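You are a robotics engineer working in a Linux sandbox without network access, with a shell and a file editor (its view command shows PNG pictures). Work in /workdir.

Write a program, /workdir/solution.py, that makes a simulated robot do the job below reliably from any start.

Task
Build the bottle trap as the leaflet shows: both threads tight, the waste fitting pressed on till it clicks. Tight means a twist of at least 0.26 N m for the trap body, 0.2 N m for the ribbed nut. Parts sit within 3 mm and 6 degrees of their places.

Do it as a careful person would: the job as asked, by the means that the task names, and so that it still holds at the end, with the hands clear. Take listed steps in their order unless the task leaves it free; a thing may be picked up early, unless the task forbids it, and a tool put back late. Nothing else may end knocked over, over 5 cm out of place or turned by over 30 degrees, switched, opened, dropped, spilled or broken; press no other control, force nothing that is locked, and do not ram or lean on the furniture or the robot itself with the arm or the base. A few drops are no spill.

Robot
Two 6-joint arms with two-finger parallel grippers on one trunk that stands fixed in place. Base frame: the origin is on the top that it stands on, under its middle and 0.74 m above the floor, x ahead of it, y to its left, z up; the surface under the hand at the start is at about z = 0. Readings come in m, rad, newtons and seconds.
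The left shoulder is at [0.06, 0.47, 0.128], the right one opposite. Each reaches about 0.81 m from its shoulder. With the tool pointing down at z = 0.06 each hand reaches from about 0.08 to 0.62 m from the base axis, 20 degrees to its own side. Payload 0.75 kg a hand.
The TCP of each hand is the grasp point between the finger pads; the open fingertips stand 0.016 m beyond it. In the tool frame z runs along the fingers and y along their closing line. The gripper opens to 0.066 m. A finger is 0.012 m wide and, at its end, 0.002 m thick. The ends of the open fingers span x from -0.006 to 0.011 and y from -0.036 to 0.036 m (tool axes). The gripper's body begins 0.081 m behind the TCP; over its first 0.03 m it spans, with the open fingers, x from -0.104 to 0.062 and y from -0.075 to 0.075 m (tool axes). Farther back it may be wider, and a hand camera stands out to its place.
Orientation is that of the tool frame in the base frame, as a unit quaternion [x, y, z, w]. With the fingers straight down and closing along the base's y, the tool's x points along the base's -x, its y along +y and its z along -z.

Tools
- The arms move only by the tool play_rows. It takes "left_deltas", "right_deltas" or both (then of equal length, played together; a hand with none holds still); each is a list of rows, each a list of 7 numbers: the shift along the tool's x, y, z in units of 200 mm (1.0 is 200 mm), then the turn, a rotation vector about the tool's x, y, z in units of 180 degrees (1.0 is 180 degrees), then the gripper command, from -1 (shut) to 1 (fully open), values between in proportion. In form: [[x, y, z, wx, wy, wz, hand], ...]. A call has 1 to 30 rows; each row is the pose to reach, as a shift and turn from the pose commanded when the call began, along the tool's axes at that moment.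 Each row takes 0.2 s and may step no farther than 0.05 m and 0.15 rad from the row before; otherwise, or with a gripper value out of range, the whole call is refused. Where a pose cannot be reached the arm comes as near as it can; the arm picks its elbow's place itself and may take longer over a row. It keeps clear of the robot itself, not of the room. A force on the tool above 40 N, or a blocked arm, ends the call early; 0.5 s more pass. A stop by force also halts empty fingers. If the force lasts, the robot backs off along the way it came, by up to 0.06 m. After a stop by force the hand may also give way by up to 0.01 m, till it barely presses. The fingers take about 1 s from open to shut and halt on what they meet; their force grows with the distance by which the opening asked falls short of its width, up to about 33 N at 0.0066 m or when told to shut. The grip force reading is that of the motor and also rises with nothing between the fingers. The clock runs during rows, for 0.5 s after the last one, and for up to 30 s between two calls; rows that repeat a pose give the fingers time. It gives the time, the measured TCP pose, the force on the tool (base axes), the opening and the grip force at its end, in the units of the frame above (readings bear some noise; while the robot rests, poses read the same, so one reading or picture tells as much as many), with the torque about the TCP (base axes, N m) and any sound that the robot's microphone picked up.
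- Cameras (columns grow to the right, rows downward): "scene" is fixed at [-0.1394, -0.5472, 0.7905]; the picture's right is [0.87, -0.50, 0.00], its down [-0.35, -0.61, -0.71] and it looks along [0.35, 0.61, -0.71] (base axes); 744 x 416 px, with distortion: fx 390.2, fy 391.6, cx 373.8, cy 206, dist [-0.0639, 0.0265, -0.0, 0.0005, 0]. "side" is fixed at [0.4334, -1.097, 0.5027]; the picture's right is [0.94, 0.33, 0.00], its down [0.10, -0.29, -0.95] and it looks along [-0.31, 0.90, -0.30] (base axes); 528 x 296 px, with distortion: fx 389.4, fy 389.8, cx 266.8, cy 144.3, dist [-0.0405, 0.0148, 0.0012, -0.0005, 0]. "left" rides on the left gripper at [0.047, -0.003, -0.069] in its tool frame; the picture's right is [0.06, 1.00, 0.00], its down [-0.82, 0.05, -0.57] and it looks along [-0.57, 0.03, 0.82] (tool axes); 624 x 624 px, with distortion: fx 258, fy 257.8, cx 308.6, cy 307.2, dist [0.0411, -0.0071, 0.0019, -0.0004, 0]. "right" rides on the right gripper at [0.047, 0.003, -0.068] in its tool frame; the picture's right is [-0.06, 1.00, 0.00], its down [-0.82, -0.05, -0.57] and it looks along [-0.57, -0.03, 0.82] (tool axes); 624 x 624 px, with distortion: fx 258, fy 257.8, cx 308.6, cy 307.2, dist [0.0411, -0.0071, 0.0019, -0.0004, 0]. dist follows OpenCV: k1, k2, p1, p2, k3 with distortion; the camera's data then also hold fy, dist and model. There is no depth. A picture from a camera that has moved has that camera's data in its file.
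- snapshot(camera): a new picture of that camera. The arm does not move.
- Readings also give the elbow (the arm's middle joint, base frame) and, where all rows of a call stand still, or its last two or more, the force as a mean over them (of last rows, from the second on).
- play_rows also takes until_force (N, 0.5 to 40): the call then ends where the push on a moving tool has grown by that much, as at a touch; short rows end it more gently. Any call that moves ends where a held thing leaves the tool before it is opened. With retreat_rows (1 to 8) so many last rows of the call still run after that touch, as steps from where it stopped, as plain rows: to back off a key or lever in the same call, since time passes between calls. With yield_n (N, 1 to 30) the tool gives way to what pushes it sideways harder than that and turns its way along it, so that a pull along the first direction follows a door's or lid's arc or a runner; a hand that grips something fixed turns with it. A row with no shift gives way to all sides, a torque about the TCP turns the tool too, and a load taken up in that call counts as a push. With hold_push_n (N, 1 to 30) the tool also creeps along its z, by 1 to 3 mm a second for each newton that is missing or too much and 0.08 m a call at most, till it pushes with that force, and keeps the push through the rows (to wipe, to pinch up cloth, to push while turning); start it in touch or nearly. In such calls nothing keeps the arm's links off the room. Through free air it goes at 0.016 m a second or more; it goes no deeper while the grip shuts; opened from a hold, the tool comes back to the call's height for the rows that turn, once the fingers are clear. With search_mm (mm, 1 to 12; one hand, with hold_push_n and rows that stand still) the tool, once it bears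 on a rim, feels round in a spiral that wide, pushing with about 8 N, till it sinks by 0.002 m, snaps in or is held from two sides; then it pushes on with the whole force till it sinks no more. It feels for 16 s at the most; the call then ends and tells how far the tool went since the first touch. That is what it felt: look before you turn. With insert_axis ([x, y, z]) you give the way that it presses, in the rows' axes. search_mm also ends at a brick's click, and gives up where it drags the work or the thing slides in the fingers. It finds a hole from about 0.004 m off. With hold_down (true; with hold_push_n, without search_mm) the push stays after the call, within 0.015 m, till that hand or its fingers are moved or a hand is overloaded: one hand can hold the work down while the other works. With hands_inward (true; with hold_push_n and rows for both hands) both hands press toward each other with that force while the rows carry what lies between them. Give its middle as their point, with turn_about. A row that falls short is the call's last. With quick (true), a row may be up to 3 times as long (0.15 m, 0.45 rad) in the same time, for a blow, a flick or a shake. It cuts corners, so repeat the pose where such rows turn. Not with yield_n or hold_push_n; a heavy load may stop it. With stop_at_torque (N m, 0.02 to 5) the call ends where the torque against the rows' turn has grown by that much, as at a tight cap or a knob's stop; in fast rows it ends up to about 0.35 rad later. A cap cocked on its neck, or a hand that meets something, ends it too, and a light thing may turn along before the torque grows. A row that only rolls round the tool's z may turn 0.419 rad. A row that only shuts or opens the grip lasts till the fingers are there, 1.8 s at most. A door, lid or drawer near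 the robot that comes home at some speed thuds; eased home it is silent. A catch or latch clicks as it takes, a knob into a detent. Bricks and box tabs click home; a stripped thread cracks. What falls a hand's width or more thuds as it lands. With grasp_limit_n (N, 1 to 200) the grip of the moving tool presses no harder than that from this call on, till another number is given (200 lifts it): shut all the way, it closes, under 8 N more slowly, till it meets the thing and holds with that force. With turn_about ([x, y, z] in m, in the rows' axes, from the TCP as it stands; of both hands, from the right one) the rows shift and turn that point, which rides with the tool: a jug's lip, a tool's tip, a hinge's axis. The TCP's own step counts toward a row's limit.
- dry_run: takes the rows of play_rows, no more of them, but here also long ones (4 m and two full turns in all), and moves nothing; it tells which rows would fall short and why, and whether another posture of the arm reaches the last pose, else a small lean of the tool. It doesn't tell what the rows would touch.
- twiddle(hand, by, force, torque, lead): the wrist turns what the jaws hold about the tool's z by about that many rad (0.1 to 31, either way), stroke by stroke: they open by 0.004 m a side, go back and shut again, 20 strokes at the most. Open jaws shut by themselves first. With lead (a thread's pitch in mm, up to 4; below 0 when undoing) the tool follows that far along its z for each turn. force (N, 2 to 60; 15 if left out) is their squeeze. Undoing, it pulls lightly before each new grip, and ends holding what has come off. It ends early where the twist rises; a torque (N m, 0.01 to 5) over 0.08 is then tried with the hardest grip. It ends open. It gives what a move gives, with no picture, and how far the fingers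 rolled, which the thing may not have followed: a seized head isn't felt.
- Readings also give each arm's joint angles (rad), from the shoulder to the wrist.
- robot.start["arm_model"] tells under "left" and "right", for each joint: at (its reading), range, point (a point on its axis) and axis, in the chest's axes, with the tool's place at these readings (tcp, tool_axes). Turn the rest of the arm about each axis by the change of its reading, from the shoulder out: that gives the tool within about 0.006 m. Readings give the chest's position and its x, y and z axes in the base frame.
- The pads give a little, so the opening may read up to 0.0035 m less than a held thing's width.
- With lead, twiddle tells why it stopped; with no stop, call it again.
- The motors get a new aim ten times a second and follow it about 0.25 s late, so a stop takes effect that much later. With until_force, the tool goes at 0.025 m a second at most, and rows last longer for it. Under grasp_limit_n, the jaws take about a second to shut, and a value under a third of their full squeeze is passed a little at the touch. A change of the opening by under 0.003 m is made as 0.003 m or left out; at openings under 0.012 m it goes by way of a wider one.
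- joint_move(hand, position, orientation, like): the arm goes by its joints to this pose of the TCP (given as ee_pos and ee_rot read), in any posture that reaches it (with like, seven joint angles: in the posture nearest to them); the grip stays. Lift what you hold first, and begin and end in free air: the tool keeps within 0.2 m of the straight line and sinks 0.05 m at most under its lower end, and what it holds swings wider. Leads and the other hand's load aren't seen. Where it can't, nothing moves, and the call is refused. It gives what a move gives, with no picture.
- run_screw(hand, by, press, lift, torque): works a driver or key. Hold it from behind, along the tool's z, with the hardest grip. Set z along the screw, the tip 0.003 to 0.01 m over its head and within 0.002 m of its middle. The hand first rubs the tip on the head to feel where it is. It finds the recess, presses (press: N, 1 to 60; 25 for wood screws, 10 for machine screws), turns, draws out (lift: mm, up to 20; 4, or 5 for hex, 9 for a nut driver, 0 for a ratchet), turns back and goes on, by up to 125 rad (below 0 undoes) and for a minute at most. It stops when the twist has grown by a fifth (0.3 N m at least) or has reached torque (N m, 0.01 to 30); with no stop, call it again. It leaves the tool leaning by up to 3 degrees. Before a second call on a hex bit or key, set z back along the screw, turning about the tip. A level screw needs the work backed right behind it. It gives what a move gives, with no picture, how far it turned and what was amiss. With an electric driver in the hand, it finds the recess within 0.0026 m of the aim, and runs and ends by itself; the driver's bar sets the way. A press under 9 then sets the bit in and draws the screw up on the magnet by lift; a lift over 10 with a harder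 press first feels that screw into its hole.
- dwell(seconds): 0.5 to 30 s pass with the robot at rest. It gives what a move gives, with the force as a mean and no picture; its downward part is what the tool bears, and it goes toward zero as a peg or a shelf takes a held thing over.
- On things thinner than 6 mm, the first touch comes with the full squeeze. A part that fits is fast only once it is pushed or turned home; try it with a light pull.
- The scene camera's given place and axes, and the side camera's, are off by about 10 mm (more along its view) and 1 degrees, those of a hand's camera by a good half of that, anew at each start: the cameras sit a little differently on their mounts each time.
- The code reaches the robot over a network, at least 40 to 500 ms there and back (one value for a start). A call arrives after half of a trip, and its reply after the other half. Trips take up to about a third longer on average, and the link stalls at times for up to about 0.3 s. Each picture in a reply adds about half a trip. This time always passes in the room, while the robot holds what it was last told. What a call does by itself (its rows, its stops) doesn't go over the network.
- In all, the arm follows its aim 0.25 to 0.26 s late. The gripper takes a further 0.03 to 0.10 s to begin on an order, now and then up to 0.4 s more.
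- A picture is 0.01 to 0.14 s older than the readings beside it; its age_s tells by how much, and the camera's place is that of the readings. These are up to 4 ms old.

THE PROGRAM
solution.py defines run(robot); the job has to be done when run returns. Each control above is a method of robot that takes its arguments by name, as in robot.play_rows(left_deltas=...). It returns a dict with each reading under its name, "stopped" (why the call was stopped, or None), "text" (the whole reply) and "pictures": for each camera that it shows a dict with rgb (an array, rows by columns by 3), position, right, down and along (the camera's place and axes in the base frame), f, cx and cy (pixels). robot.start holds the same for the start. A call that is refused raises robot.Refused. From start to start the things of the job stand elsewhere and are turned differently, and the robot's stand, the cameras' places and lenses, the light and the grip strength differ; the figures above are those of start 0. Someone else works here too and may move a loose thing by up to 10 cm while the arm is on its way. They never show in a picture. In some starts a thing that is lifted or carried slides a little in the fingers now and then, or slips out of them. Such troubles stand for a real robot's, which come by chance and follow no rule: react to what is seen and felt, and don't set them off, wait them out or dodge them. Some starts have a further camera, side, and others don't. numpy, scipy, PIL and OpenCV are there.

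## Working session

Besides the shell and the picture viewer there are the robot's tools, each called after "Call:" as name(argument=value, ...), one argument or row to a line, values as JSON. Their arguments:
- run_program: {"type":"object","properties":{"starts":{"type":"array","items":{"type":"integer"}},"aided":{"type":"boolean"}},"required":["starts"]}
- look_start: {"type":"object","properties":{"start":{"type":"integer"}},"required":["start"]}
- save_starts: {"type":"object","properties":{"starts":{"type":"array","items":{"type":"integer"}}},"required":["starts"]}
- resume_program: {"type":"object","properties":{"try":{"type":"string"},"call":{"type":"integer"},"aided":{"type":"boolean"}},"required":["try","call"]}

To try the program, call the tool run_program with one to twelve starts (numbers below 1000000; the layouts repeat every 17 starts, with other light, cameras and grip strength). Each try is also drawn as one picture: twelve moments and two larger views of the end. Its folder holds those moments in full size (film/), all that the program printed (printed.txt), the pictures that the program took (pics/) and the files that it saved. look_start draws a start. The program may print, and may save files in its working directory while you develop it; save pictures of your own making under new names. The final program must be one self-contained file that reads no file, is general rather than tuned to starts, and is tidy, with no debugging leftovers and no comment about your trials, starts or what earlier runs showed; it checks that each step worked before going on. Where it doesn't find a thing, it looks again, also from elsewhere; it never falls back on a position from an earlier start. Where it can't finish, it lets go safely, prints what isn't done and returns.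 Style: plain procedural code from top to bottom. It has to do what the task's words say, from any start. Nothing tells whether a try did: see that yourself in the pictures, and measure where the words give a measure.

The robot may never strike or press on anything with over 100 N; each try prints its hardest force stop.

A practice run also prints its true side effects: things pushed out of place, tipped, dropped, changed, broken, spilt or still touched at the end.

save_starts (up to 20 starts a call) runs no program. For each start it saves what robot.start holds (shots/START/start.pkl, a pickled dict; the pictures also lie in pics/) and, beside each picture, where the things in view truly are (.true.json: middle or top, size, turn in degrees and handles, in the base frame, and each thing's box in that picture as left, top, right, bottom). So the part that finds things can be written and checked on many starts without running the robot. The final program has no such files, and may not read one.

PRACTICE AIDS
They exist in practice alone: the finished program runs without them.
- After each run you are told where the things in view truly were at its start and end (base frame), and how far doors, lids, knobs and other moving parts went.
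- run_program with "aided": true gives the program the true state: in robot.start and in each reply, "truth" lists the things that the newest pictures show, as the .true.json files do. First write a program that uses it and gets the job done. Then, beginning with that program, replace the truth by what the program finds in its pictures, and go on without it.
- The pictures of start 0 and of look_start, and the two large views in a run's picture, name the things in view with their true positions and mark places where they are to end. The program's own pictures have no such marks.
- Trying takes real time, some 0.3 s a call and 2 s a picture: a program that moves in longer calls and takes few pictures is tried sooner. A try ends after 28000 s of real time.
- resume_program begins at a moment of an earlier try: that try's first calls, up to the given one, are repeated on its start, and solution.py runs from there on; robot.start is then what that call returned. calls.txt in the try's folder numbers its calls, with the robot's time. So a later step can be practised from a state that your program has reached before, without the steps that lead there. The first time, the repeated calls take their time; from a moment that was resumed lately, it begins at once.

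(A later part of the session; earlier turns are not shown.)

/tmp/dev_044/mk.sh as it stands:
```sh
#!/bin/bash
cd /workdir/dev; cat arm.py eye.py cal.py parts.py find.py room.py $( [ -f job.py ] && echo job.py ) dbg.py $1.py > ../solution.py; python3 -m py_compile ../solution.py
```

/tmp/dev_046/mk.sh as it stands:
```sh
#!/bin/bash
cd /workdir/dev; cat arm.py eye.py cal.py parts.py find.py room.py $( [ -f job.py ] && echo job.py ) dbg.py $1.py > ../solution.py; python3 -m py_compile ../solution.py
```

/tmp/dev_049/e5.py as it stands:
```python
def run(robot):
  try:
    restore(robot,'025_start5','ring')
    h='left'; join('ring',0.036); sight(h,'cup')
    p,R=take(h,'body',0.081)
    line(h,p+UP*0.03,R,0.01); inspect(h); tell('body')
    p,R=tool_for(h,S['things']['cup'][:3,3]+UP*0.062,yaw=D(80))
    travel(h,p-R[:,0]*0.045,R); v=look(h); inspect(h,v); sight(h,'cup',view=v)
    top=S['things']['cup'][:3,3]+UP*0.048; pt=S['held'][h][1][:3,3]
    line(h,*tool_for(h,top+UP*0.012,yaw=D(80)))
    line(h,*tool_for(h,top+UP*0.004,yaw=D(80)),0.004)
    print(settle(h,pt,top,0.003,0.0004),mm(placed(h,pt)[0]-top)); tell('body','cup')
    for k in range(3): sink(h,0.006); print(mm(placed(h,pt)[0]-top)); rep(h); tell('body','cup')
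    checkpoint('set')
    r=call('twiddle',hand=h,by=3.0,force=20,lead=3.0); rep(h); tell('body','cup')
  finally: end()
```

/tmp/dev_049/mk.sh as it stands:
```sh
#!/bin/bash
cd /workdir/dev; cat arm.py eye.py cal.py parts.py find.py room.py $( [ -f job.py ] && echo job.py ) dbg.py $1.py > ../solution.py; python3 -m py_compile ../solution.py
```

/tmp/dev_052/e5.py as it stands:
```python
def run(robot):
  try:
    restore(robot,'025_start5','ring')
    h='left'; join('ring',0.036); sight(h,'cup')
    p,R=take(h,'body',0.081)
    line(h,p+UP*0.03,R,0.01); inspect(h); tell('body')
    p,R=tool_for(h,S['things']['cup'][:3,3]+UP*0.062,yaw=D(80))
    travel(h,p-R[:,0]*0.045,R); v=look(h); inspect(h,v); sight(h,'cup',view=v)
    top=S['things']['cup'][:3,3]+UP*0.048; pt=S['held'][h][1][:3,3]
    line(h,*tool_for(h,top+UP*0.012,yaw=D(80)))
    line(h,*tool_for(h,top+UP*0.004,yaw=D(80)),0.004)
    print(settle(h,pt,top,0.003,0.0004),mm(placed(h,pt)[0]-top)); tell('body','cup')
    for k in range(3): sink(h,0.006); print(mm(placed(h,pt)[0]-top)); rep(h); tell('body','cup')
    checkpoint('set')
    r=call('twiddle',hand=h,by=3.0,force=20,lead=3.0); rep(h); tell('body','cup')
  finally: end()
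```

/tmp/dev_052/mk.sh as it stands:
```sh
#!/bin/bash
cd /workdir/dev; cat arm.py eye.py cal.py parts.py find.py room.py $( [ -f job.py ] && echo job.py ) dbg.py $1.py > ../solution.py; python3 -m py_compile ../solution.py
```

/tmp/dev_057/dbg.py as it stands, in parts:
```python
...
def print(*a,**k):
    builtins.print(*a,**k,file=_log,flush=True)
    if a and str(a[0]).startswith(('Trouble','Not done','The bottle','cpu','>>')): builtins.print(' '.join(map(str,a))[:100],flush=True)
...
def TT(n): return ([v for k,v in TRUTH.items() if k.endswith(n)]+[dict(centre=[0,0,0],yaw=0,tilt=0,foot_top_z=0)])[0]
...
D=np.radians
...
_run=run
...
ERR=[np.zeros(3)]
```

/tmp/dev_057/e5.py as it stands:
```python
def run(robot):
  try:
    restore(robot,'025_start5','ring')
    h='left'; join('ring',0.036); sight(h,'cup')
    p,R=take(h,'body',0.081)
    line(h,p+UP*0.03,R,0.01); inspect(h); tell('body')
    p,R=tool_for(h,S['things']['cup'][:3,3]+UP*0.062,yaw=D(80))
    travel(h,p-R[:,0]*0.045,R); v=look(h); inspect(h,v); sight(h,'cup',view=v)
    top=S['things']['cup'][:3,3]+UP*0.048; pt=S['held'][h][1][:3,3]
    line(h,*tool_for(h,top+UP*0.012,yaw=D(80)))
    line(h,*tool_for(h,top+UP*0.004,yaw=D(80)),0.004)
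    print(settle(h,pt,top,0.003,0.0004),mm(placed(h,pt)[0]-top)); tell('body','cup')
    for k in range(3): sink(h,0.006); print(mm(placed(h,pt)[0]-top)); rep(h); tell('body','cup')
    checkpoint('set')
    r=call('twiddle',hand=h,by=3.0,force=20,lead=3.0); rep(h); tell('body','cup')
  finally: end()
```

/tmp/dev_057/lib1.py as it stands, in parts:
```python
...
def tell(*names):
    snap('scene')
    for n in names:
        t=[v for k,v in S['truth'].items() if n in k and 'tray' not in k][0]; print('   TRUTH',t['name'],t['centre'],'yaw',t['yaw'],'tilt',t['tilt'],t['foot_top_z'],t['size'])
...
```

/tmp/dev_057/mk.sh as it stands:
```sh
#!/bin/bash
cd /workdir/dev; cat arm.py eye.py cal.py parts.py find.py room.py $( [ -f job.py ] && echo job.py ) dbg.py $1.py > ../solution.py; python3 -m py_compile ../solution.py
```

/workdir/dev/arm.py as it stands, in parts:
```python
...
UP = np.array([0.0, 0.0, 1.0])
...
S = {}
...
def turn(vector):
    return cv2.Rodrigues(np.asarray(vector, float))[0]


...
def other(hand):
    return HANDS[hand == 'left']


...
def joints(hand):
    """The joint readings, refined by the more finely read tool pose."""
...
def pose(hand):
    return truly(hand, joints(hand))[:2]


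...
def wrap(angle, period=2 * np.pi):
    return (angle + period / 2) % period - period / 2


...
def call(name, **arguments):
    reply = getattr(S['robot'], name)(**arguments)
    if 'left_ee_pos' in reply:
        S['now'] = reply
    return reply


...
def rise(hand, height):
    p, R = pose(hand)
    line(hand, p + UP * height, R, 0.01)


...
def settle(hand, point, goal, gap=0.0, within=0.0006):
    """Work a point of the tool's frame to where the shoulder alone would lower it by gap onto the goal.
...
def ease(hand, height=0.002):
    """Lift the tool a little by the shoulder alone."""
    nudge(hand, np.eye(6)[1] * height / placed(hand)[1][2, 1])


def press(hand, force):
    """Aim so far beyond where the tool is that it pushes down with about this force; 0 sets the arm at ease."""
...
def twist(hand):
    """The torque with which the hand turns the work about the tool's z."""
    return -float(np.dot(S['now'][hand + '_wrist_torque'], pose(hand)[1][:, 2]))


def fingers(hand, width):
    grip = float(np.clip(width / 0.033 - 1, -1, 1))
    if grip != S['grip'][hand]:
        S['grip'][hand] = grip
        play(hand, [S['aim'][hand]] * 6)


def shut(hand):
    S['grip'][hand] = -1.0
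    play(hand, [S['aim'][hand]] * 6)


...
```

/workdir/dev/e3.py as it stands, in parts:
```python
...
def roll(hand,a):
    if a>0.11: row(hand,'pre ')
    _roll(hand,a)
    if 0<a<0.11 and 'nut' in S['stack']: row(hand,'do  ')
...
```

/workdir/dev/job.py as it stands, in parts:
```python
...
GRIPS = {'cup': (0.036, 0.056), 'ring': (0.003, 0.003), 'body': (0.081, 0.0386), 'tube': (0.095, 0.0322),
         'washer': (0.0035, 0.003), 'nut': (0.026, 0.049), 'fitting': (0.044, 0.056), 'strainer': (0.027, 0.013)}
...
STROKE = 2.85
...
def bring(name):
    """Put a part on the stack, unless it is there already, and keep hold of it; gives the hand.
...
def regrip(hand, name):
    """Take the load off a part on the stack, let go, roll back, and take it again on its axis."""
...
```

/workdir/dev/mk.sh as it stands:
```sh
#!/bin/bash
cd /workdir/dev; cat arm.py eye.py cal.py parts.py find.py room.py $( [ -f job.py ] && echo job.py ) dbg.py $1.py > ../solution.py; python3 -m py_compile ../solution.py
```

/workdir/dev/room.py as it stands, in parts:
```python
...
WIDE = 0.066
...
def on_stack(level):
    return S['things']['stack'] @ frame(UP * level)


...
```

```bash
cd /workdir; for r in 062_start118 062_start120; do echo == $r; grep -nE "TRUTH (body|cup)|rolled|entered|rests|^-?[0-9.]+:" runs/$r/log.txt | cut -c1-400 | head -30; done
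```

```text
== 062_start118
28:   TRUTH cup [0.162, 0.002, 0.024] yaw -43.0 tilt 0 [0.0, 0.048] 
30:   entered 0.5 0.6
31:   rests 0.6
36:   TRUTH cup [0.162, 0.002, 0.024] yaw -43.0 tilt 0 [0.0, 0.048] 
46:   TRUTH body [0.158, -0.012, 0.089] yaw -103.0 tilt 1 [0.05, 0.129] 
47:   TRUTH cup [0.162, 0.002, 0.024] yaw -43.0 tilt 0 [0.0, 0.048] 
49:   entered 0.1 0.1
50:   rests 0.1
52:#236 376s rolled left p [165.2   1.7 124.7] z [-0.1  1.7] q5 2.84 F [-0.3, 6.4, 17.5] T [0.17, -0.12, 0.03] w 0.0377 g 32.9
53:   TRUTH body [0.161, 0.016, 0.084] yaw 94.0 tilt 0 [0.045, 0.123] 
54:   TRUTH cup [0.162, 0.002, 0.024] yaw -43.0 tilt 0 [0.0, 0.048] 
56:#252 406s rolled left p [166.6  -0.1 121.9] z [0.9 1.6] q5 2.84 F [0.9, -1.5, 16.4] T [-0.44, 0.0, 0.06] w 0.0371 g 31.7
57:   TRUTH body [0.155, 0.012, 0.082] yaw 131.0 tilt 1 [0.042, 0.122] 
58:   TRUTH cup [0.164, 0.003, 0.025] yaw -50.0 tilt 1 [0.0, 0.05] 
63:0.27:0.07 0.00:0.11 do   aim -1.463 q5 -1.474 twist 0.12 Fz -0.7 otherT -0.02 nut -131.0 body 52.0 cup -52.0 tube -21.0 [0.004, 0.03]
64:-0.10:0.12 do   aim -1.363 q5 -1.370 twist 0.12 Fz -0.9 otherT -0.14 nut -131.0 body 46.0 cup -52.0 tube -21.0 [0.004, 0.03]
65:-0.20:0.12 do   aim -1.263 q5 -1.274 twist 0.17 Fz -1.3 otherT -0.1 nut -131.0 body 40.0 cup -52.0 tube -21.0 [0.004, 0.03]
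66:-0.30:0.17 do   aim -1.163 q5 -1.175 twist 0.06 Fz 9.3 otherT -0.07 nut -131.0 body 35.0 cup -52.0 tube -21.0 [0.004, 0.03]
67:-0.40:0.06 do   aim -1.063 q5 -1.068 twist 0.14 Fz 0.6 otherT -0.12 nut -131.0 body 28.0 cup -52.0 tube -21.0 [0.004, 0.03]
68:-0.50:0.14 do   aim -0.963 q5 -0.972 twist 0.13 Fz -9.2 otherT -0.09 nut -131.0 body 23.0 cup -52.0 tube -21.0 [0.004, 0.03]
69:-0.60:0.13 do   aim -0.863 q5 -0.873 twist 0.08 Fz 6.2 otherT 0.02 nut -131.0 body 17.0 cup -52.0 tube -21.0 [0.004, 0.03]
70:-0.70:0.08 do   aim -0.763 q5 -0.770 twist 0.09 Fz -0.9 otherT -0.04 nut -131.0 body 11.0 cup -52.0 tube -21.0 [0.004, 0.03]
71:-0.80:0.09 do   aim -0.663 q5 -0.674 twist 0.09 Fz -10.0 otherT -0.1 nut -131.0 body 6.0 cup -52.0 tube -21.0 [0.004, 0.03]
72:-0.90:0.09 do   aim -0.563 q5 -0.571 twist 0.05 Fz -0.2 otherT -0.1 nut -131.0 body 0.0 cup -52.0 tube -21.0 [0.004, 0.03]
73:-1.00:0.05 do   aim -0.463 q5 -0.469 twist 0.08 Fz 7.3 otherT -0.02 nut -131.0 body -6.0 cup -52.0 tube -21.0 [0.004, 0.03]
74:-1.10:0.08 do   aim -0.363 q5 -0.374 twist 0.06 Fz 0.9 otherT -0.04 nut -131.0 body -12.0 cup -52.0 tube -21.0 [0.004, 0.03]
75:-1.20:0.06 do   aim -0.263 q5 -0.267 twist 0.07 Fz 8.8 otherT -0.05 nut -131.0 body -18.0 cup -52.0 tube -21.0 [0.004, 0.03]
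76:-1.30:0.07 do   aim -0.163 q5 -0.169 twist 0.07 Fz 6.6 otherT -0.04 nut -131.0 body -23.0 cup -52.0 tube -21.0 [0.004, 0.03]
77:-1.40:0.07 do   aim -0.063 q5 -0.068 twist 0.03 Fz 8.0 otherT -0.02 nut -131.0 body -29.0 cup -52.0 tube -21.0 [0.004, 0.03]
78:-1.50:0.03 do   aim 0.037 q5 0.028 twist 0.09 Fz 7.7 otherT -0.07 nut -131.0 body -35.0 cup -52.0 tube -21.0 [0.004, 0.03]
== 062_start120
28:   TRUTH cup [0.168, 0.002, 0.024] yaw -65.0 tilt 0 [0.0, 0.048] 
30:   entered -0.5 -0.5
31:   rests -0.5
36:   TRUTH cup [0.168, 0.002, 0.024] yaw -65.0 tilt 0 [0.0, 0.048] 
46:   TRUTH body [0.167, -0.011, 0.091] yaw -93.0 tilt 0 [0.051, 0.13] 
47:   TRUTH cup [0.168, 0.002, 0.024] yaw -65.0 tilt 0 [0.0, 0.048] 
49:   entered 0.1 0.1
50:   rests 0.1
52:#248 410s rolled left p [165.6   2.4 125.7] z [0.3 1. ] q5 2.84 F [-0.2, 5.1, 13.3] T [-0.5, -0.12, 0.12] w 0.0371 g 27.6
53:   TRUTH body [0.164, 0.016, 0.084] yaw 107.0 tilt 0 [0.045, 0.123] 
54:   TRUTH cup [0.168, 0.004, 0.024] yaw -65.0 tilt 0 [0.0, 0.048] 
56:#261 436s rolled left p [166.5   2.  122.2] z [0.9 1.2] q5 2.84 F [0.1, -1.4, 15.5] T [-0.61, 0.05, 0.05] w 0.0371 g 27.7
57:   TRUTH body [0.159, 0.012, 0.082] yaw 139.0 tilt 1 [0.042, 0.121] 
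58:   TRUTH cup [0.17, 0.005, 0.025] yaw -69.0 tilt 1 [0.0, 0.049] 
63:0.00:0.09 do   aim -1.774 q5 -1.785 twist 0.09 Fz -7.7 otherT -0.15 nut -75.0 body 76.0 cup -71.0 tube 166.0 [0.004, 0.03]
64:-0.10:0.09 do   aim -1.674 q5 -1.681 twist 0.08 Fz -8.4 otherT -0.14 nut -75.0 body 70.0 cup -71.0 tube 166.0 [0.004, 0.03]
65:-0.20:0.08 do   aim -1.574 q5 -1.583 twist 0.06 Fz 0.0 otherT -0.07 nut -75.0 body 64.0 cup -71.0 tube 166.0 [0.004, 0.03]
66:-0.30:0.06 do   aim -1.474 q5 -1.477 twist 0.10 Fz -0.9 otherT -0.06 nut -75.0 body 58.0 cup -71.0 tube 166.0 [0.004, 0.03]
67:-0.40:0.10 do   aim -1.374 q5 -1.384 twist 0.10 Fz 4.4 otherT -0.13 nut -75.0 body 53.0 cup -71.0 tube 166.0 [0.004, 0.03]
68:-0.50:0.10 do   aim -1.274 q5 -1.281 twist 0.12 Fz 4.3 otherT -0.17 nut -75.0 body 47.0 cup -71.0 tube 166.0 [0.004, 0.03]
69:-0.60:0.12 do   aim -1.174 q5 -1.180 twist 0.10 Fz -1.3 otherT -0.09 nut -75.0 body 41.0 cup -71.0 tube 166.0 [0.004, 0.03]
70:-0.70:0.10 do   aim -1.074 q5 -1.077 twist 0.08 Fz -1.6 otherT -0.14 nut -75.0 body 35.0 cup -71.0 tube 166.0 [0.004, 0.03]
71:-0.80:0.08 do   aim -0.974 q5 -0.981 twist 0.10 Fz -1.2 otherT -0.16 nut -75.0 body 29.0 cup -71.0 tube 166.0 [0.004, 0.03]
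72:-0.90:0.10 do   aim -0.874 q5 -0.881 twist 0.10 Fz -2.1 otherT -0.12 nut -75.0 body 24.0 cup -71.0 tube 166.0 [0.004, 0.03]
73:-1.00:0.10 do   aim -0.774 q5 -0.778 twist 0.10 Fz 2.2 otherT -0.15 nut -75.0 body 18.0 cup -71.0 tube 166.0 [0.004, 0.03]
74:-1.10:0.10 do   aim -0.674 q5 -0.679 twist 0.09 Fz -1.8 otherT -0.11 nut -75.0 body 12.0 cup -71.0 tube 166.0 [0.004, 0.03]
75:-1.20:0.09 do   aim -0.574 q5 -0.586 twist 0.05 Fz 8.7 otherT -0.06 nut -75.0 body 7.0 cup -71.0 tube 166.0 [0.004, 0.03]
76:-1.30:0.05 do   aim -0.474 q5 -0.473 twist 0.12 Fz -3.6 otherT -0.09 nut -75.0 body 0.0 cup -71.0 tube 166.0 [0.004, 0.03]
77:-1.40:0.12 do   aim -0.374 q5 -0.380 twist 0.10 Fz -10.2 otherT -0.22 nut -75.0 body -5.0 cup -71.0 tube 166.0 [0.004, 0.03]
78:-1.50:0.10 do   aim -0.274 q5 -0.284 twist 0.06 Fz 7.9 otherT -0.05 nut -75.0 body -11.0 cup -71.0 tube 166.0 [0.004, 0.03]
```

```bash
cd /workdir; for r in 062_start118 062_start120 062_start116 064_start118 064_start120; do echo == $r; grep -nE "TRUTH (body|cup)" runs/$r/log.txt | head -4 | tail -2; grep -nE "^-?[0-9.]+:.*do   aim" runs/$r/log.txt | awk -F'nut' '{print}' | sed -E 's/Fz [-0-9.]+ //; s/tube.*//' | awk '{ if (prev!="" && $0 ~ /body/) {} ; print }' > /tmp/x.txt; n=$(grep -nE "twist 0\.(5[89]|[6-9])" /tmp/x.txt | head -1 | cut -d: -f1); sed -n "$((n>12?n-12:1)),${n}p" /tmp/x.txt; done
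```

```text
== 062_start118
46:   TRUTH body [0.158, -0.012, 0.089] yaw -103.0 tilt 1 [0.05, 0.129] 
47:   TRUTH cup [0.162, 0.002, 0.024] yaw -43.0 tilt 0 [0.0, 0.048] 
81:-1.80:0.09 do   aim 0.337 q5 0.332 twist 0.05 otherT 0.05 nut -131.0 body -52.0 cup -52.0 
82:-1.90:0.05 do   aim 0.437 q5 0.428 twist 0.09 otherT 0.02 nut -131.0 body -58.0 cup -52.0 
83:-2.00:0.09 do   aim 0.537 q5 0.532 twist 0.05 otherT 0.06 nut -131.0 body -64.0 cup -52.0 
84:-2.10:0.05 do   aim 0.637 q5 0.632 twist 0.05 otherT 0.02 nut -131.0 body -69.0 cup -52.0 
85:-2.20:0.05 do   aim 0.737 q5 0.726 twist 0.06 otherT -0.02 nut -131.0 body -75.0 cup -52.0 
86:-2.30:0.06 do   aim 0.837 q5 0.829 twist 0.13 otherT -0.03 nut -131.0 body -81.0 cup -52.0 
87:-2.40:0.13 do   aim 0.937 q5 0.925 twist 0.11 otherT -0.02 nut -131.0 body -86.0 cup -52.0 
88:-2.50:0.11 do   aim 1.037 q5 1.030 twist 0.12 otherT -0.06 nut -131.0 body -92.0 cup -52.0 
89:-2.60:0.12 do   aim 1.137 q5 1.126 twist 0.13 otherT -0.07 nut -131.0 body -98.0 cup -52.0 
90:-2.70:0.13 do   aim 1.237 q5 1.227 twist 0.10 otherT -0.07 nut -131.0 body -103.0 cup -52.0 
91:-2.80:0.10 do   aim 1.337 q5 1.328 twist 0.14 otherT -0.02 nut -131.0 body -109.0 cup -52.0 
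92:-2.90:0.14 do   aim 1.437 q5 1.400 twist 0.54 otherT -0.36 nut -131.0 body -113.0 cup -52.0 
93:-3.00:0.54 do   aim 1.477 q5 1.438 twist 0.64 otherT -0.46 nut -131.0 body -114.0 cup -52.0 
== 062_start120
46:   TRUTH body [0.167, -0.011, 0.091] yaw -93.0 tilt 0 [0.051, 0.13] 
47:   TRUTH cup [0.168, 0.002, 0.024] yaw -65.0 tilt 0 [0.0, 0.048] 
82:-1.90:0.08 do   aim 0.126 q5 0.122 twist 0.07 otherT 0.01 nut -75.0 body -34.0 cup -71.0 
83:-2.00:0.07 do   aim 0.226 q5 0.223 twist 0.07 otherT -0.03 nut -75.0 body -40.0 cup -71.0 
84:-2.10:0.07 do   aim 0.326 q5 0.316 twist 0.06 otherT -0.03 nut -75.0 body -45.0 cup -71.0 
85:-2.20:0.06 do   aim 0.426 q5 0.415 twist 0.09 otherT -0.12 nut -75.0 body -51.0 cup -71.0 
86:-2.30:0.09 do   aim 0.526 q5 0.522 twist 0.08 otherT 0.04 nut -75.0 body -57.0 cup -71.0 
87:-2.40:0.08 do   aim 0.626 q5 0.619 twist 0.09 otherT -0.07 nut -75.0 body -63.0 cup -71.0 
88:-2.50:0.09 do   aim 0.726 q5 0.724 twist 0.05 otherT 0.01 nut -75.0 body -69.0 cup -71.0 
89:-2.60:0.05 do   aim 0.826 q5 0.824 twist 0.12 otherT -0.02 nut -75.0 body -75.0 cup -71.0 
90:-2.70:0.12 do   aim 0.926 q5 0.918 twist 0.05 otherT 0.0 nut -75.0 body -80.0 cup -71.0 
91:-2.80:0.05 do   aim 1.026 q5 1.025 twist 0.09 otherT -0.01 nut -75.0 body -86.0 cup -71.0 
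92:-2.90:0.09 do   aim 1.126 q5 1.120 twist 0.05 otherT 0.02 nut -75.0 body -92.0 cup -71.0 
93:-3.00:0.05 do   aim 1.226 q5 1.225 twist 0.12 otherT -0.07 nut -75.0 body -98.0 cup -71.0 
94:-3.10:0.12 do   aim 1.326 q5 1.285 twist 0.64 otherT -0.47 nut -75.0 body -101.0 cup -71.0 
== 062_start116
42:   TRUTH cup [0.157, 0.001, 0.024] yaw -148.0 tilt 0 [0.0, 0.048] 
52:   TRUTH body [0.154, -0.012, 0.091] yaw -103.0 tilt 0 [0.051, 0.13] 
96:-2.70:0.07 do   aim 0.307 q5 0.298 twist 0.06 otherT -0.13 nut -80.0 body -50.0 cup -153.0 
97:-2.80:0.06 do   aim 0.407 q5 0.401 twist 0.12 otherT -0.11 nut -80.0 body -56.0 cup -153.0 
98:-2.90:0.12 do   aim 0.507 q5 0.499 twist 0.09 otherT -0.15 nut -80.0 body -62.0 cup -153.0 
99:-3.00:0.09 do   aim 0.607 q5 0.605 twist 0.06 otherT -0.1 nut -80.0 body -68.0 cup -153.0 
100:-3.10:0.06 do   aim 0.707 q5 0.702 twist 0.09 otherT -0.08 nut -80.0 body -74.0 cup -153.0 
101:-3.20:0.09 do   aim 0.807 q5 0.803 twist 0.07 otherT -0.08 nut -80.0 body -79.0 cup -153.0 
102:-3.30:0.07 do   aim 0.907 q5 0.901 twist 0.07 otherT -0.06 nut -80.0 body -85.0 cup -153.0 
103:-3.40:0.07 do   aim 1.007 q5 1.002 twist 0.10 otherT -0.04 nut -80.0 body -91.0 cup -153.0 
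104:-3.50:0.10 do   aim 1.107 q5 1.101 twist 0.10 otherT -0.02 nut -80.0 body -96.0 cup -153.0 
105:-3.60:0.10 do   aim 1.207 q5 1.201 twist 0.09 otherT -0.02 nut -80.0 body -102.0 cup -153.0 
106:-3.70:0.09 do   aim 1.307 q5 1.292 twist 0.21 otherT -0.03 nut -80.0 body -107.0 cup -153.0 
107:-3.80:0.21 do   aim 1.347 q5 1.314 twist 0.44 otherT -0.32 nut -80.0 body -109.0 cup -154.0 
108:-3.84:0.44 do   aim 1.387 q5 1.342 twist 0.63 otherT -0.48 nut -80.0 body -110.0 cup -154.0 
== 064_start118
46:   TRUTH body [0.164, -0.012, 0.09] yaw -100.0 tilt 0 [0.051, 0.13] 
47:   TRUTH cup [0.166, 0.002, 0.024] yaw -43.0 tilt 0 [0.0, 0.048] 
159:-2.65:0.08 do   aim -1.947 q5 -1.953 twist 0.06 otherT -0.06 nut 138.0 body -71.0 cup -13.0 
160:-2.75:0.06 do   aim -1.847 q5 -1.848 twist 0.08 otherT -0.06 nut 132.0 body -71.0 cup -13.0 
161:-2.85:0.08 do   aim -1.747 q5 -1.758 twist 0.11 otherT -0.09 nut 127.0 body -71.0 cup -13.0 
162:-2.95:0.11 do   aim -1.647 q5 -1.662 twist 0.18 otherT -0.12 nut 121.0 body -71.0 cup -13.0 
163:-3.05:0.18 do   aim -1.547 q5 -1.567 twist 0.25 otherT -0.23 nut 116.0 body -71.0 cup -13.0 
164:-3.15:0.25 do   aim -1.507 q5 -1.529 twist 0.30 otherT -0.2 nut 114.0 body -71.0 cup -13.0 
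165:-3.19:0.30 do   aim -1.467 q5 -1.487 twist 0.35 otherT -0.24 nut 112.0 body -71.0 cup -13.0 
166:-3.23:0.35 do   aim -1.427 q5 -1.454 twist 0.40 otherT -0.28 nut 110.0 body -71.0 cup -13.0 
167:-3.27:0.40 do   aim -1.387 q5 -1.412 twist 0.40 otherT -0.27 nut 107.0 body -71.0 cup -13.0 
168:-3.31:0.40 do   aim -1.347 q5 -1.374 twist 0.45 otherT -0.31 nut 105.0 body -71.0 cup -13.0 
169:-3.35:0.45 do   aim -1.307 q5 -1.337 twist 0.41 otherT -0.29 nut 103.0 body -71.0 cup -13.0 
170:-3.39:0.41 do   aim -1.267 q5 -1.300 twist 0.52 otherT -0.39 nut 101.0 body -71.0 cup -13.0 
171:-3.43:0.52 do   aim -1.227 q5 -1.276 twist 0.76 otherT -0.64 nut 101.0 body -72.0 cup -14.0 
== 064_start120
46:   TRUTH body [0.166, -0.011, 0.09] yaw -92.0 tilt 1 [0.05, 0.129] 
47:   TRUTH cup [0.167, 0.003, 0.024] yaw -65.0 tilt 0 [0.0, 0.048] 
145:-1.90:0.12 do   aim -1.947 q5 -1.956 twist 0.10 otherT -0.08 nut -145.0 body -86.0 cup -59.0 
146:-2.00:0.10 do   aim -1.847 q5 -1.861 twist 0.23 otherT -0.1 nut -150.0 body -86.0 cup -59.0 
147:-2.10:0.23 do   aim -1.807 q5 -1.820 twist 0.23 otherT -0.13 nut -153.0 body -86.0 cup -59.0 
148:-2.14:0.23 do   aim -1.767 q5 -1.789 twist 0.26 otherT -0.14 nut -154.0 body -86.0 cup -59.0 
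149:-2.18:0.26 do   aim -1.727 q5 -1.747 twist 0.24 otherT -0.19 nut -157.0 body -87.0 cup -59.0 
150:-2.22:0.24 do   aim -1.687 q5 -1.710 twist 0.38 otherT -0.2 nut -159.0 body -87.0 cup -59.0 
151:-2.26:0.38 do   aim -1.647 q5 -1.672 twist 0.31 otherT -0.21 nut -161.0 body -87.0 cup -59.0 
152:-2.30:0.31 do   aim -1.607 q5 -1.628 twist 0.36 otherT -0.22 nut -164.0 body -87.0 cup -59.0 
153:-2.34:0.36 do   aim -1.567 q5 -1.597 twist 0.40 otherT -0.27 nut -165.0 body -87.0 cup -59.0 
154:-2.38:0.40 do   aim -1.527 q5 -1.557 twist 0.41 otherT -0.31 nut -168.0 body -87.0 cup -59.0 
155:-2.42:0.41 do   aim -1.487 q5 -1.517 twist 0.39 otherT -0.28 nut -170.0 body -87.0 cup -59.0 
156:-2.46:0.39 do   aim -1.447 q5 -1.478 twist 0.39 otherT -0.29 nut -172.0 body -87.0 cup -59.0 
157:-2.50:0.39 do   aim -1.407 q5 -1.450 twist 0.65 otherT -0.51 nut -174.0 body -87.0 cup -59.0 
```

```bash
cd /workdir; cat > dev/e4.py <<'E'

STEPS=[STEPS[k] for k in (0,1,2,3)]
PATIENCE=3
_tighten=tighten
def dither(hand,tag):
    o=other(hand); fingers(o,WIDE); rows=[]
    for k in range(44):
        ease(hand,0.00062*(1 if k%22<11 else -1)*(1 if k<22 else 0.8))
        call('snapshot',camera='scene'); b,c=TT('body'),TT('cup')
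        rows.append([b['foot_top_z'][0]-c['foot_top_z'][0],b['foot_top_z'][1]-c['foot_top_z'][1],wrap(D(b['yaw']-c['yaw']))*180/np.pi/1000,c['foot_top_z'][0],b['tilt']/1000,c['tilt']/1000])
    rows=np.array(rows)*1000; print('DITHER',tag,rows.mean(0),rows.std(0)); print(rows[:,0].round(),rows[:,3].round()); shut(o)
def tighten(hand,name,new_stroke):
    _tighten(hand,name,new_stroke)
    dither(hand,'end')
    for k in range(3): roll(hand,-0.35)
    press(hand,0); dither(hand,'back')
    raise SystemExit
def run(robot):
    try: _run(robot)
    except SystemExit: pass
E
dev/mk.sh e4
```

```text
(no output)
```

Call:
run_program(
  starts=[118,120],
  aided=true,
)

```text
start 118: the program ran to its end; ended at 1113 s after 772 calls; force stops 0; side effects: none; picture: runs/065_start118/film.png
truly, at the start (base frame, m): sediment cup middle [0.128, 0.032, 0.024], turned -86.0 degrees; sealing ring middle [0.033, 0.25, 0.014], turned -96.0 degrees; dip tube middle [0.211, 0.203, 0.067], turned -21.0 degrees; rubber washer middle [0.04, -0.177, 0.015], turned -88.0 degrees; waste strainer middle [0.167, -0.263, 0.021], turned -88.0 degrees; trap body middle [0.131, 0.267, 0.043], turned -96.0 degrees; ribbed nut middle [0.018, -0.296, 0.017], turned -131.0 degrees; waste fitting middle [0.22, -0.148, 0.027], turned 151.0 degrees; waste parts tray middle [0.111, -0.22, 0.007], turned -88.0 degrees; trap leaflet middle [0.441, 0.082, 0.133], turned -81.0 degrees; trap parts tray middle [0.103, 0.243, 0.009], turned -96.0 degrees
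truly, at the end (base frame, m): sediment cup middle [0.163, 0.003, 0.024], turned -17.0 degrees; sealing ring middle [0.162, 0.003, 0.038], turned -139.0 degrees; dip tube middle [0.211, 0.203, 0.067], turned -21.0 degrees; rubber washer middle [0.04, -0.177, 0.015], turned -88.0 degrees; waste strainer middle [0.167, -0.263, 0.021], turned -88.0 degrees; trap body middle [0.162, -0.01, 0.079], turned -91.0 degrees; ribbed nut middle [0.018, -0.296, 0.017], turned -131.0 degrees; waste fitting middle [0.22, -0.148, 0.027], turned 151.0 degrees; trap parts tray middle [0.103, 0.243, 0.009], turned -96.0 degrees; waste parts tray middle [0.111, -0.22, 0.007], turned -88.0 degrees
Trouble: the cup is not where it was
Trouble: the left arm was stopped: stopped in row 4 (left hand): the held thing left the tool; the c
Trouble: the left arm was stopped: out of reach
Trouble: the left arm was stopped: out of reach
Not done: the trap body

start 120: the program ran to its end; ended at 1255 s after 884 calls; force stops 0; side effects: none; picture: runs/065_start120/film.png
truly, at the start (base frame, m): sediment cup middle [0.13, 0.022, 0.024], turned -118.0 degrees; sealing ring middle [0.088, 0.196, 0.014], turned -75.0 degrees; dip tube middle [0.266, 0.191, 0.067], turned 166.0 degrees; rubber washer middle [0.072, -0.211, 0.015], turned -75.0 degrees; waste strainer middle [0.185, -0.273, 0.021], turned -108.0 degrees; trap body middle [0.173, 0.246, 0.043], turned -75.0 degrees; ribbed nut middle [0.103, -0.291, 0.017], turned -75.0 degrees; waste fitting middle [0.199, -0.183, 0.027], turned -75.0 degrees; trap leaflet middle [0.481, -0.027, 0.133], turned -92.0 degrees; trap parts tray middle [0.156, 0.213, 0.009], turned -75.0 degrees; waste parts tray middle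 [0.151, -0.237, 0.007], turned -75.0 degrees
truly, at the end (base frame, m): sediment cup middle [0.169, 0.002, 0.024], turned -48.0 degrees; sealing ring middle [0.169, 0.003, 0.038], turned 12.0 degrees; dip tube middle [0.266, 0.191, 0.067], turned 166.0 degrees; rubber washer middle [0.072, -0.211, 0.015], turned -75.0 degrees; waste strainer middle [0.185, -0.273, 0.021], turned -108.0 degrees; trap body middle [0.172, -0.011, 0.079], turned -80.0 degrees; ribbed nut middle [0.103, -0.291, 0.017], turned -75.0 degrees; waste fitting middle [0.199, -0.183, 0.027], turned -75.0 degrees; waste parts tray middle [0.151, -0.237, 0.007], turned -75.0 degrees; trap parts tray middle [0.156, 0.213, 0.009], turned -75.0 degrees
Trouble: the left arm was stopped: stopped in row 4 (left hand): the held thing left the tool; the c
Trouble: the left arm was stopped: out of reach
Trouble: the left arm was stopped: out of reach
Trouble: the left arm was stopped: out of reach
Not done: the trap body
```

```bash
cd /workdir; for r in 065_start118 065_start120; do echo == $r; grep -nE -A2 "DITHER|^Trouble" runs/$r/log.txt | cut -c1-420;  grep -nE "TRUTH (body|cup)" runs/$r/log.txt | head -4 | tail -2; done
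```

```text
== 065_start118
13:Trouble: the cup is not where it was
14-      at place_cup > shift > grasp > sight > need call 137
15-  sought cup [ 90.5 -21.2   0.3] 1.0 0.77 5
--
70:DITHER end [ 39.182  69.886 -74.591  64.364   1.818   1.818] [0.649 0.382 0.492 8.927 1.211 1.211]
71-[40. 39. 40. 40. 40. 40. 40. 40. 40. 40. 40. 40. 40. 39. 39. 40. 39. 40. 39. 39. 39. 39. 39. 39. 39. 39. 39. 39. 39. 39. 39. 39. 39. 39. 39. 38. 38. 38. 39. 38. 39. 39. 38. 38.] [72. 72. 71. 72. 73. 76. 77. 77. 78. 78. 78. 76. 74. 73. 70. 68. 67. 65. 63. 63. 63. 62. 61. 62. 62. 62. 62. 63. 64. 63. 62. 61. 61. 61. 59. 59. 56. 53. 52. 52. 50. 49. 46. 44.]
72-   ! 450 play_rows stopped in row 4 (left hand): the held thing left the tool; the commanded pose is now the measured one
73:Trouble: the left arm was stopped: stopped in row 4 (left hand): the held thing left the tool; the commanded pose is now the measured one
74-      at screw_on_body > tighten > roll > play call 450
75-  sought stack [181.1  19.6  -0.2] 1.0 0.59 5
--
83:DITHER end [ 39.932  70.091 -74.818  51.75    0.705   0.705] [0.252 0.358 0.386 9.133 0.456 0.456]
84-[40. 40. 40. 40. 40. 40. 40. 40. 40. 40. 40. 40. 40. 40. 40. 40. 40. 40. 40. 40. 40. 40. 40. 40. 40. 40. 39. 39. 40. 40. 40. 40. 40. 40. 40. 39. 40. 40. 40. 40. 40. 40. 40. 40.] [69. 68. 66. 64. 63. 64. 64. 63. 63. 63. 61. 60. 59. 58. 57. 56. 55. 53. 51. 50. 49. 46. 46. 46. 46. 46. 47. 47. 47. 47. 48. 48. 49. 48. 46. 46. 45. 44. 42. 41. 39. 38. 35. 34.]
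85-   ! 605 play_rows left hand out of reach, approached as far as the arm can: row 2 (row 2: joint 6 at its end (1 is at the shoulder); short by 0.001 m and 0.07 rad)
86:Trouble: the left arm was stopped: out of reach
87-      at screw_on_body > tighten > roll > play call 605
88-   place stack [165.   0.   0.] -160 cost -23.4
--
96:DITHER end [ 39.841  70.341 -75.     60.545   1.386   1.386] [0.366 0.474 0.    3.506 0.487 0.487]
97-[40. 40. 40. 40. 40. 40. 40. 40. 40. 40. 40. 40. 40. 40. 40. 40. 40. 40. 40. 40. 40. 40. 40. 40. 40. 40. 40. 40. 40. 40. 40. 40. 40. 40. 40. 40. 40. 39. 39. 39. 39. 39. 39. 39.] [67. 65. 65. 65. 65. 65. 66. 67. 65. 65. 65. 65. 63. 63. 61. 61. 60. 58. 57. 57. 57. 56. 56. 57. 58. 59. 59. 60. 60. 60. 60. 61. 62. 62. 59. 59. 57. 57. 57. 57. 57. 57. 56. 56.]
98-   ! 750 play_rows left hand out of reach, approached as far as the arm can: row 2 (row 2: joint 6 at its end (1 is at the shoulder); short by 0.002 m and 0.07 rad)
99:Trouble: the left arm was stopped: out of reach
100-      at screw_on_body > tighten > roll > play call 750
101-   place stack [165.   0.   0.] 160 cost -24.8
42:   TRUTH cup [0.162, 0.0, 0.024] yaw -27.0 tilt 0 [0.0, 0.048] 
52:   TRUTH body [0.16, -0.012, 0.09] yaw -101.0 tilt 0 [0.051, 0.13] 
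== 065_start120
64:DITHER end [ 39.636  70.023 -29.136  58.932   0.977   0.977] [ 0.481  0.336  0.343 10.272  0.543  0.543]
65-[39. 40. 40. 40. 40. 40. 40. 40. 39. 39. 40. 39. 40. 40. 40. 40. 40. 40. 40. 40. 40. 40. 39. 39. 40. 39. 40. 40. 40. 39. 40. 40. 39. 39. 40. 40. 39. 39. 39. 40. 39. 39. 39. 40.] [72. 69. 70. 70. 71. 72. 73. 72. 72. 72. 72. 72. 71. 71. 69. 66. 65. 64. 60. 58. 58. 57. 58. 56. 54. 55. 53. 52. 51. 51. 51. 51. 52. 52. 51. 51. 49. 47. 47. 46. 44. 43. 43. 40.]
66-   ! 412 play_rows stopped in row 4 (left hand): the held thing left the tool; the commanded pose is now the measured one
67:Trouble: the left arm was stopped: stopped in row 4 (left hand): the held thing left the tool; the commanded pose is now the measured one
68-      at screw_on_body > tighten > roll > play call 412
69-  sought stack [170.3  15.5  -0.8] 1.0 0.7 5
--
77:DITHER end [ 40.159  70.409 -32.477  59.205   1.182   1.182] [0.366 0.492 0.499 6.366 0.441 0.441]
78-[40. 40. 40. 40. 40. 40. 40. 40. 40. 40. 41. 40. 40. 40. 40. 40. 40. 40. 40. 40. 40. 40. 40. 40. 40. 40. 41. 40. 40. 40. 40. 40. 41. 41. 40. 40. 40. 41. 41. 41. 40. 40. 40. 40.] [69. 69. 69. 70. 70. 70. 69. 69. 69. 68. 68. 66. 63. 61. 61. 60. 60. 59. 58. 57. 56. 53. 53. 53. 53. 53. 53. 54. 55. 55. 55. 55. 55. 55. 55. 55. 55. 54. 54. 54. 54. 54. 54. 53.]
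79-   ! 577 play_rows left hand out of reach, approached as far as the arm can: row 2 (row 2: joint 6 at its end (1 is at the shoulder); short by 0.001 m and 0.122 rad)
80:Trouble: the left arm was stopped: out of reach
81-      at screw_on_body > tighten > roll > play call 577
82-   place stack [165.   0.   0.] 160 cost -20.4
--
90:DITHER end [ 39.955  70.273 -32.477  52.364   1.045   1.045] [0.208 0.538 0.499 7.932 0.208 0.208]
91-[40. 40. 40. 40. 40. 40. 40. 40. 40. 40. 40. 40. 40. 40. 40. 40. 39. 40. 40. 40. 40. 40. 40. 40. 40. 40. 40. 40. 40. 40. 40. 40. 40. 40. 40. 40. 40. 39. 40. 40. 40. 40. 40. 40.] [66. 65. 65. 64. 64. 62. 62. 62. 62. 62. 62. 61. 60. 59. 58. 58. 57. 53. 50. 50. 49. 48. 49. 49. 49. 48. 47. 48. 48. 47. 47. 47. 47. 47. 46. 45. 44. 44. 43. 43. 43. 43. 41. 40.]
92-   ! 718 play_rows left hand out of reach, approached as far as the arm can: row 2 (row 2: joint 6 at its end (1 is at the shoulder); short by 0.001 m and 0.087 rad)
93:Trouble: the left arm was stopped: out of reach
94-      at screw_on_body > tighten > roll > play call 718
95-   place stack [165.   0.   0.] 160 cost -17.4
--
103:DITHER end [ 39.864  70.568 -32.     54.045   1.023   1.023] [ 0.343  0.495  0.    10.494  0.499  0.499]
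104-[40. 40. 40. 39. 40. 40. 40. 40. 39. 39. 40. 40. 40. 39. 40. 40. 40. 40. 40. 40. 40. 40. 40. 40. 39. 40. 40. 40. 40. 40. 40. 40. 40. 39. 40. 40. 40. 40. 40. 40. 40. 40. 40. 40.] [70. 69. 67. 67. 66. 66. 66. 66. 66. 65. 64. 64. 63. 63. 62. 61. 59. 57. 56. 56. 55. 55. 55. 55. 55. 52. 52. 51. 50. 48. 49. 47. 47. 46. 44. 42. 41. 40. 41. 38. 37. 36. 35. 34.]
105-   ! 860 play_rows left hand out of reach, approached as far as the arm can: row 1 (row 1: joint 6 at its end (1 is at the shoulder); short by 0.001 m and 0.157 rad)
106:Trouble: the left arm was stopped: out of reach
107-      at screw_on_body > tighten > roll > play call 860
108-   place stack [165.   0.   0.] -160 cost -14.6
46:   TRUTH body [0.166, -0.011, 0.091] yaw -93.0 tilt 1 [0.051, 0.13] 
47:   TRUTH cup [0.167, 0.002, 0.024] yaw -65.0 tilt 0 [0.0, 0.048] 
```

```bash
cd /workdir; cat > dev/e4.py <<'E'

def probe():
    hand = bring('body'); S['held'].pop(hand); tell('body','cup')
    def row(tag):
        call('snapshot',camera='scene'); b,c=TT('body'),TT('cup')
        print('PROBE',tag,'rel',round(wrap(D(b['yaw']-c['yaw']))*180/np.pi),'z',b['centre'][2],b['foot_top_z'],'cup',c['foot_top_z'],'tilt',b['tilt'],'ring',TT('ring')['foot_top_z'])
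    row('first')
    for _ in range(2):
        press(hand, 17); angle = STROKE - joints(hand)[5]; roll(hand, angle)
        S['things']['stack'][:3, :3] = turn(-UP * angle) @ S['things']['stack'][:3, :3]
        regrip(hand, 'body')
    for k in range(34):
        press(hand,10); roll(hand,0.13); t=twist(hand); press(hand,0); fingers(hand,0.048); row(f'{k} {t:.2f}')
        p,R=pose(hand); settle(hand,np.zeros(3),np.r_[TT('cup')['centre'][:2]+ERR[0][:2] if k else p[:2],on_stack(S['stack']['body']+GRIPS['body'][0])[2,3]],0.0,0.001)
        if not k: ERR[0]=p-np.array(TT('cup')['centre'])
        shut(hand)
    fingers(hand,WIDE); rise(hand,0.05)
    raise SystemExit
STEPS=[STEPS[k] for k in (0,1,2)]+[('probe',probe)]
PATIENCE=2
def run(robot):
    try: _run(robot)
    except SystemExit: pass
E
sed 's/for k in (0,1,2)\]/for k in (0,1)]/' dev/e4.py > dev/e5.py; dev/mk.sh e4
```

```text
(no output)
```

Call:
run_program(
  starts=[118,120],
  aided=true,
)

```text
start 118: the program ran to its end; ended at 750 s after 487 calls; force stops 0; side effects: none; picture: runs/066_start118/film.png
truly, at the start (base frame, m): sediment cup middle [0.128, 0.032, 0.024], turned -86.0 degrees; sealing ring middle [0.033, 0.25, 0.014], turned -96.0 degrees; dip tube middle [0.211, 0.203, 0.067], turned -21.0 degrees; rubber washer middle [0.04, -0.177, 0.015], turned -88.0 degrees; waste strainer middle [0.167, -0.263, 0.021], turned -88.0 degrees; trap body middle [0.131, 0.267, 0.043], turned -96.0 degrees; ribbed nut middle [0.018, -0.296, 0.017], turned -131.0 degrees; waste fitting middle [0.22, -0.148, 0.027], turned 151.0 degrees; waste parts tray middle [0.111, -0.22, 0.007], turned -88.0 degrees; trap leaflet middle [0.441, 0.082, 0.133], turned -81.0 degrees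; trap parts tray middle [0.103, 0.243, 0.009], turned -96.0 degrees
truly, at the end (base frame, m): sediment cup middle [0.168, 0.005, 0.024], turned -57.0 degrees; sealing ring middle [0.168, 0.005, 0.038], turned -160.0 degrees; dip tube middle [0.211, 0.203, 0.067], turned -21.0 degrees; rubber washer middle [0.04, -0.177, 0.015], turned -88.0 degrees; waste strainer middle [0.167, -0.263, 0.021], turned -88.0 degrees; trap body middle [0.162, -0.007, 0.079], turned -117.0 degrees; ribbed nut middle [0.018, -0.296, 0.017], turned -131.0 degrees; waste fitting middle [0.22, -0.148, 0.027], turned 151.0 degrees; trap leaflet middle [0.441, 0.082, 0.133], turned -81.0 degrees; waste parts tray middle [0.111, -0.22, 0.007], turned -88.0 degrees; trap parts tray middle [0.103, 0.243, 0.009], turned -96.0 degrees

start 120: the program ran to its end; ended at 847 s after 537 calls; force stops 0; side effects: none; picture: runs/066_start120/film.png
truly, at the start (base frame, m): sediment cup middle [0.13, 0.022, 0.024], turned -118.0 degrees; sealing ring middle [0.088, 0.196, 0.014], turned -75.0 degrees; dip tube middle [0.266, 0.191, 0.067], turned 166.0 degrees; rubber washer middle [0.072, -0.211, 0.015], turned -75.0 degrees; waste strainer middle [0.185, -0.273, 0.021], turned -108.0 degrees; trap body middle [0.173, 0.246, 0.043], turned -75.0 degrees; ribbed nut middle [0.103, -0.291, 0.017], turned -75.0 degrees; waste fitting middle [0.199, -0.183, 0.027], turned -75.0 degrees; trap leaflet middle [0.481, -0.027, 0.133], turned -92.0 degrees; trap parts tray middle [0.156, 0.213, 0.009], turned -75.0 degrees; waste parts tray middle [0.151, -0.237, 0.007], turned -75.0 degrees
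truly, at the end (base frame, m): sediment cup middle [0.163, 0.016, 0.024], turned -87.0 degrees; sealing ring middle [0.164, 0.016, 0.038], turned -24.0 degrees; dip tube middle [0.266, 0.191, 0.067], turned 166.0 degrees; rubber washer middle [0.072, -0.211, 0.015], turned -75.0 degrees; waste strainer middle [0.185, -0.273, 0.021], turned -108.0 degrees; trap body middle [0.155, 0.006, 0.079], turned -128.0 degrees; ribbed nut middle [0.103, -0.291, 0.017], turned -75.0 degrees; waste fitting middle [0.199, -0.183, 0.027], turned -75.0 degrees; trap parts tray middle [0.156, 0.213, 0.009], turned -75.0 degrees; waste parts tray middle [0.151, -0.237, 0.007], turned -75.0 degrees; trap leaflet middle [0.481, -0.027, 0.133], turned -92.0 degrees
Trouble: the body is not where it was
```

```bash
cd /workdir; dev/mk.sh e5
```

```text
(no output)
```

Call:
run_program(
  starts=[118,120],
  aided=true,
)

```text
start 118: the program ran to its end; ended at 715 s after 460 calls; force stops 0; side effects: none; picture: runs/067_start118/film.png
truly, at the start (base frame, m): sediment cup middle [0.128, 0.032, 0.024], turned -86.0 degrees; sealing ring middle [0.033, 0.25, 0.014], turned -96.0 degrees; dip tube middle [0.211, 0.203, 0.067], turned -21.0 degrees; rubber washer middle [0.04, -0.177, 0.015], turned -88.0 degrees; waste strainer middle [0.167, -0.263, 0.021], turned -88.0 degrees; trap body middle [0.131, 0.267, 0.043], turned -96.0 degrees; ribbed nut middle [0.018, -0.296, 0.017], turned -131.0 degrees; waste fitting middle [0.22, -0.148, 0.027], turned 151.0 degrees; waste parts tray middle [0.111, -0.22, 0.007], turned -88.0 degrees; trap leaflet middle [0.441, 0.082, 0.133], turned -81.0 degrees; trap parts tray middle [0.103, 0.243, 0.009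], turned -96.0 degrees
truly, at the end (base frame, m): sediment cup middle [0.173, 0.016, 0.024], turned -79.0 degrees; sealing ring middle [0.033, 0.25, 0.014], turned -96.0 degrees; dip tube middle [0.211, 0.203, 0.067], turned -21.0 degrees; rubber washer middle [0.04, -0.177, 0.015], turned -88.0 degrees; waste strainer middle [0.167, -0.263, 0.021], turned -88.0 degrees; trap body middle [0.167, 0.004, 0.079], turned -114.0 degrees; ribbed nut middle [0.018, -0.296, 0.017], turned -131.0 degrees; waste fitting middle [0.22, -0.148, 0.027], turned 151.0 degrees; trap leaflet middle [0.441, 0.082, 0.133], turned -81.0 degrees; trap parts tray middle [0.103, 0.243, 0.009], turned -96.0 degrees; waste parts tray middle [0.111, -0.22, 0.007], turned -88.0 degrees

start 120: the program ran to its end; ended at 734 s after 455 calls; force stops 0; side effects: none; picture: runs/067_start120/film.png
truly, at the start (base frame, m): sediment cup middle [0.13, 0.022, 0.024], turned -118.0 degrees; sealing ring middle [0.088, 0.196, 0.014], turned -75.0 degrees; dip tube middle [0.266, 0.191, 0.067], turned 166.0 degrees; rubber washer middle [0.072, -0.211, 0.015], turned -75.0 degrees; waste strainer middle [0.185, -0.273, 0.021], turned -108.0 degrees; trap body middle [0.173, 0.246, 0.043], turned -75.0 degrees; ribbed nut middle [0.103, -0.291, 0.017], turned -75.0 degrees; waste fitting middle [0.199, -0.183, 0.027], turned -75.0 degrees; trap leaflet middle [0.481, -0.027, 0.133], turned -92.0 degrees; trap parts tray middle [0.156, 0.213, 0.009], turned -75.0 degrees; waste parts tray middle [0.151, -0.237, 0.007], turned -75.0 degrees
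truly, at the end (base frame, m): sediment cup middle [0.169, 0.008, 0.024], turned -103.0 degrees; sealing ring middle [0.088, 0.196, 0.014], turned -75.0 degrees; dip tube middle [0.266, 0.191, 0.067], turned 166.0 degrees; rubber washer middle [0.072, -0.211, 0.015], turned -75.0 degrees; waste strainer middle [0.185, -0.273, 0.021], turned -108.0 degrees; trap body middle [0.165, -0.005, 0.079], turned -109.0 degrees; ribbed nut middle [0.103, -0.291, 0.017], turned -75.0 degrees; waste fitting middle [0.199, -0.183, 0.027], turned -75.0 degrees; trap parts tray middle [0.156, 0.213, 0.009], turned -75.0 degrees; waste parts tray middle [0.151, -0.237, 0.007], turned -75.0 degrees; trap leaflet middle [0.481, -0.027, 0.133], turned -92.0 degrees
```

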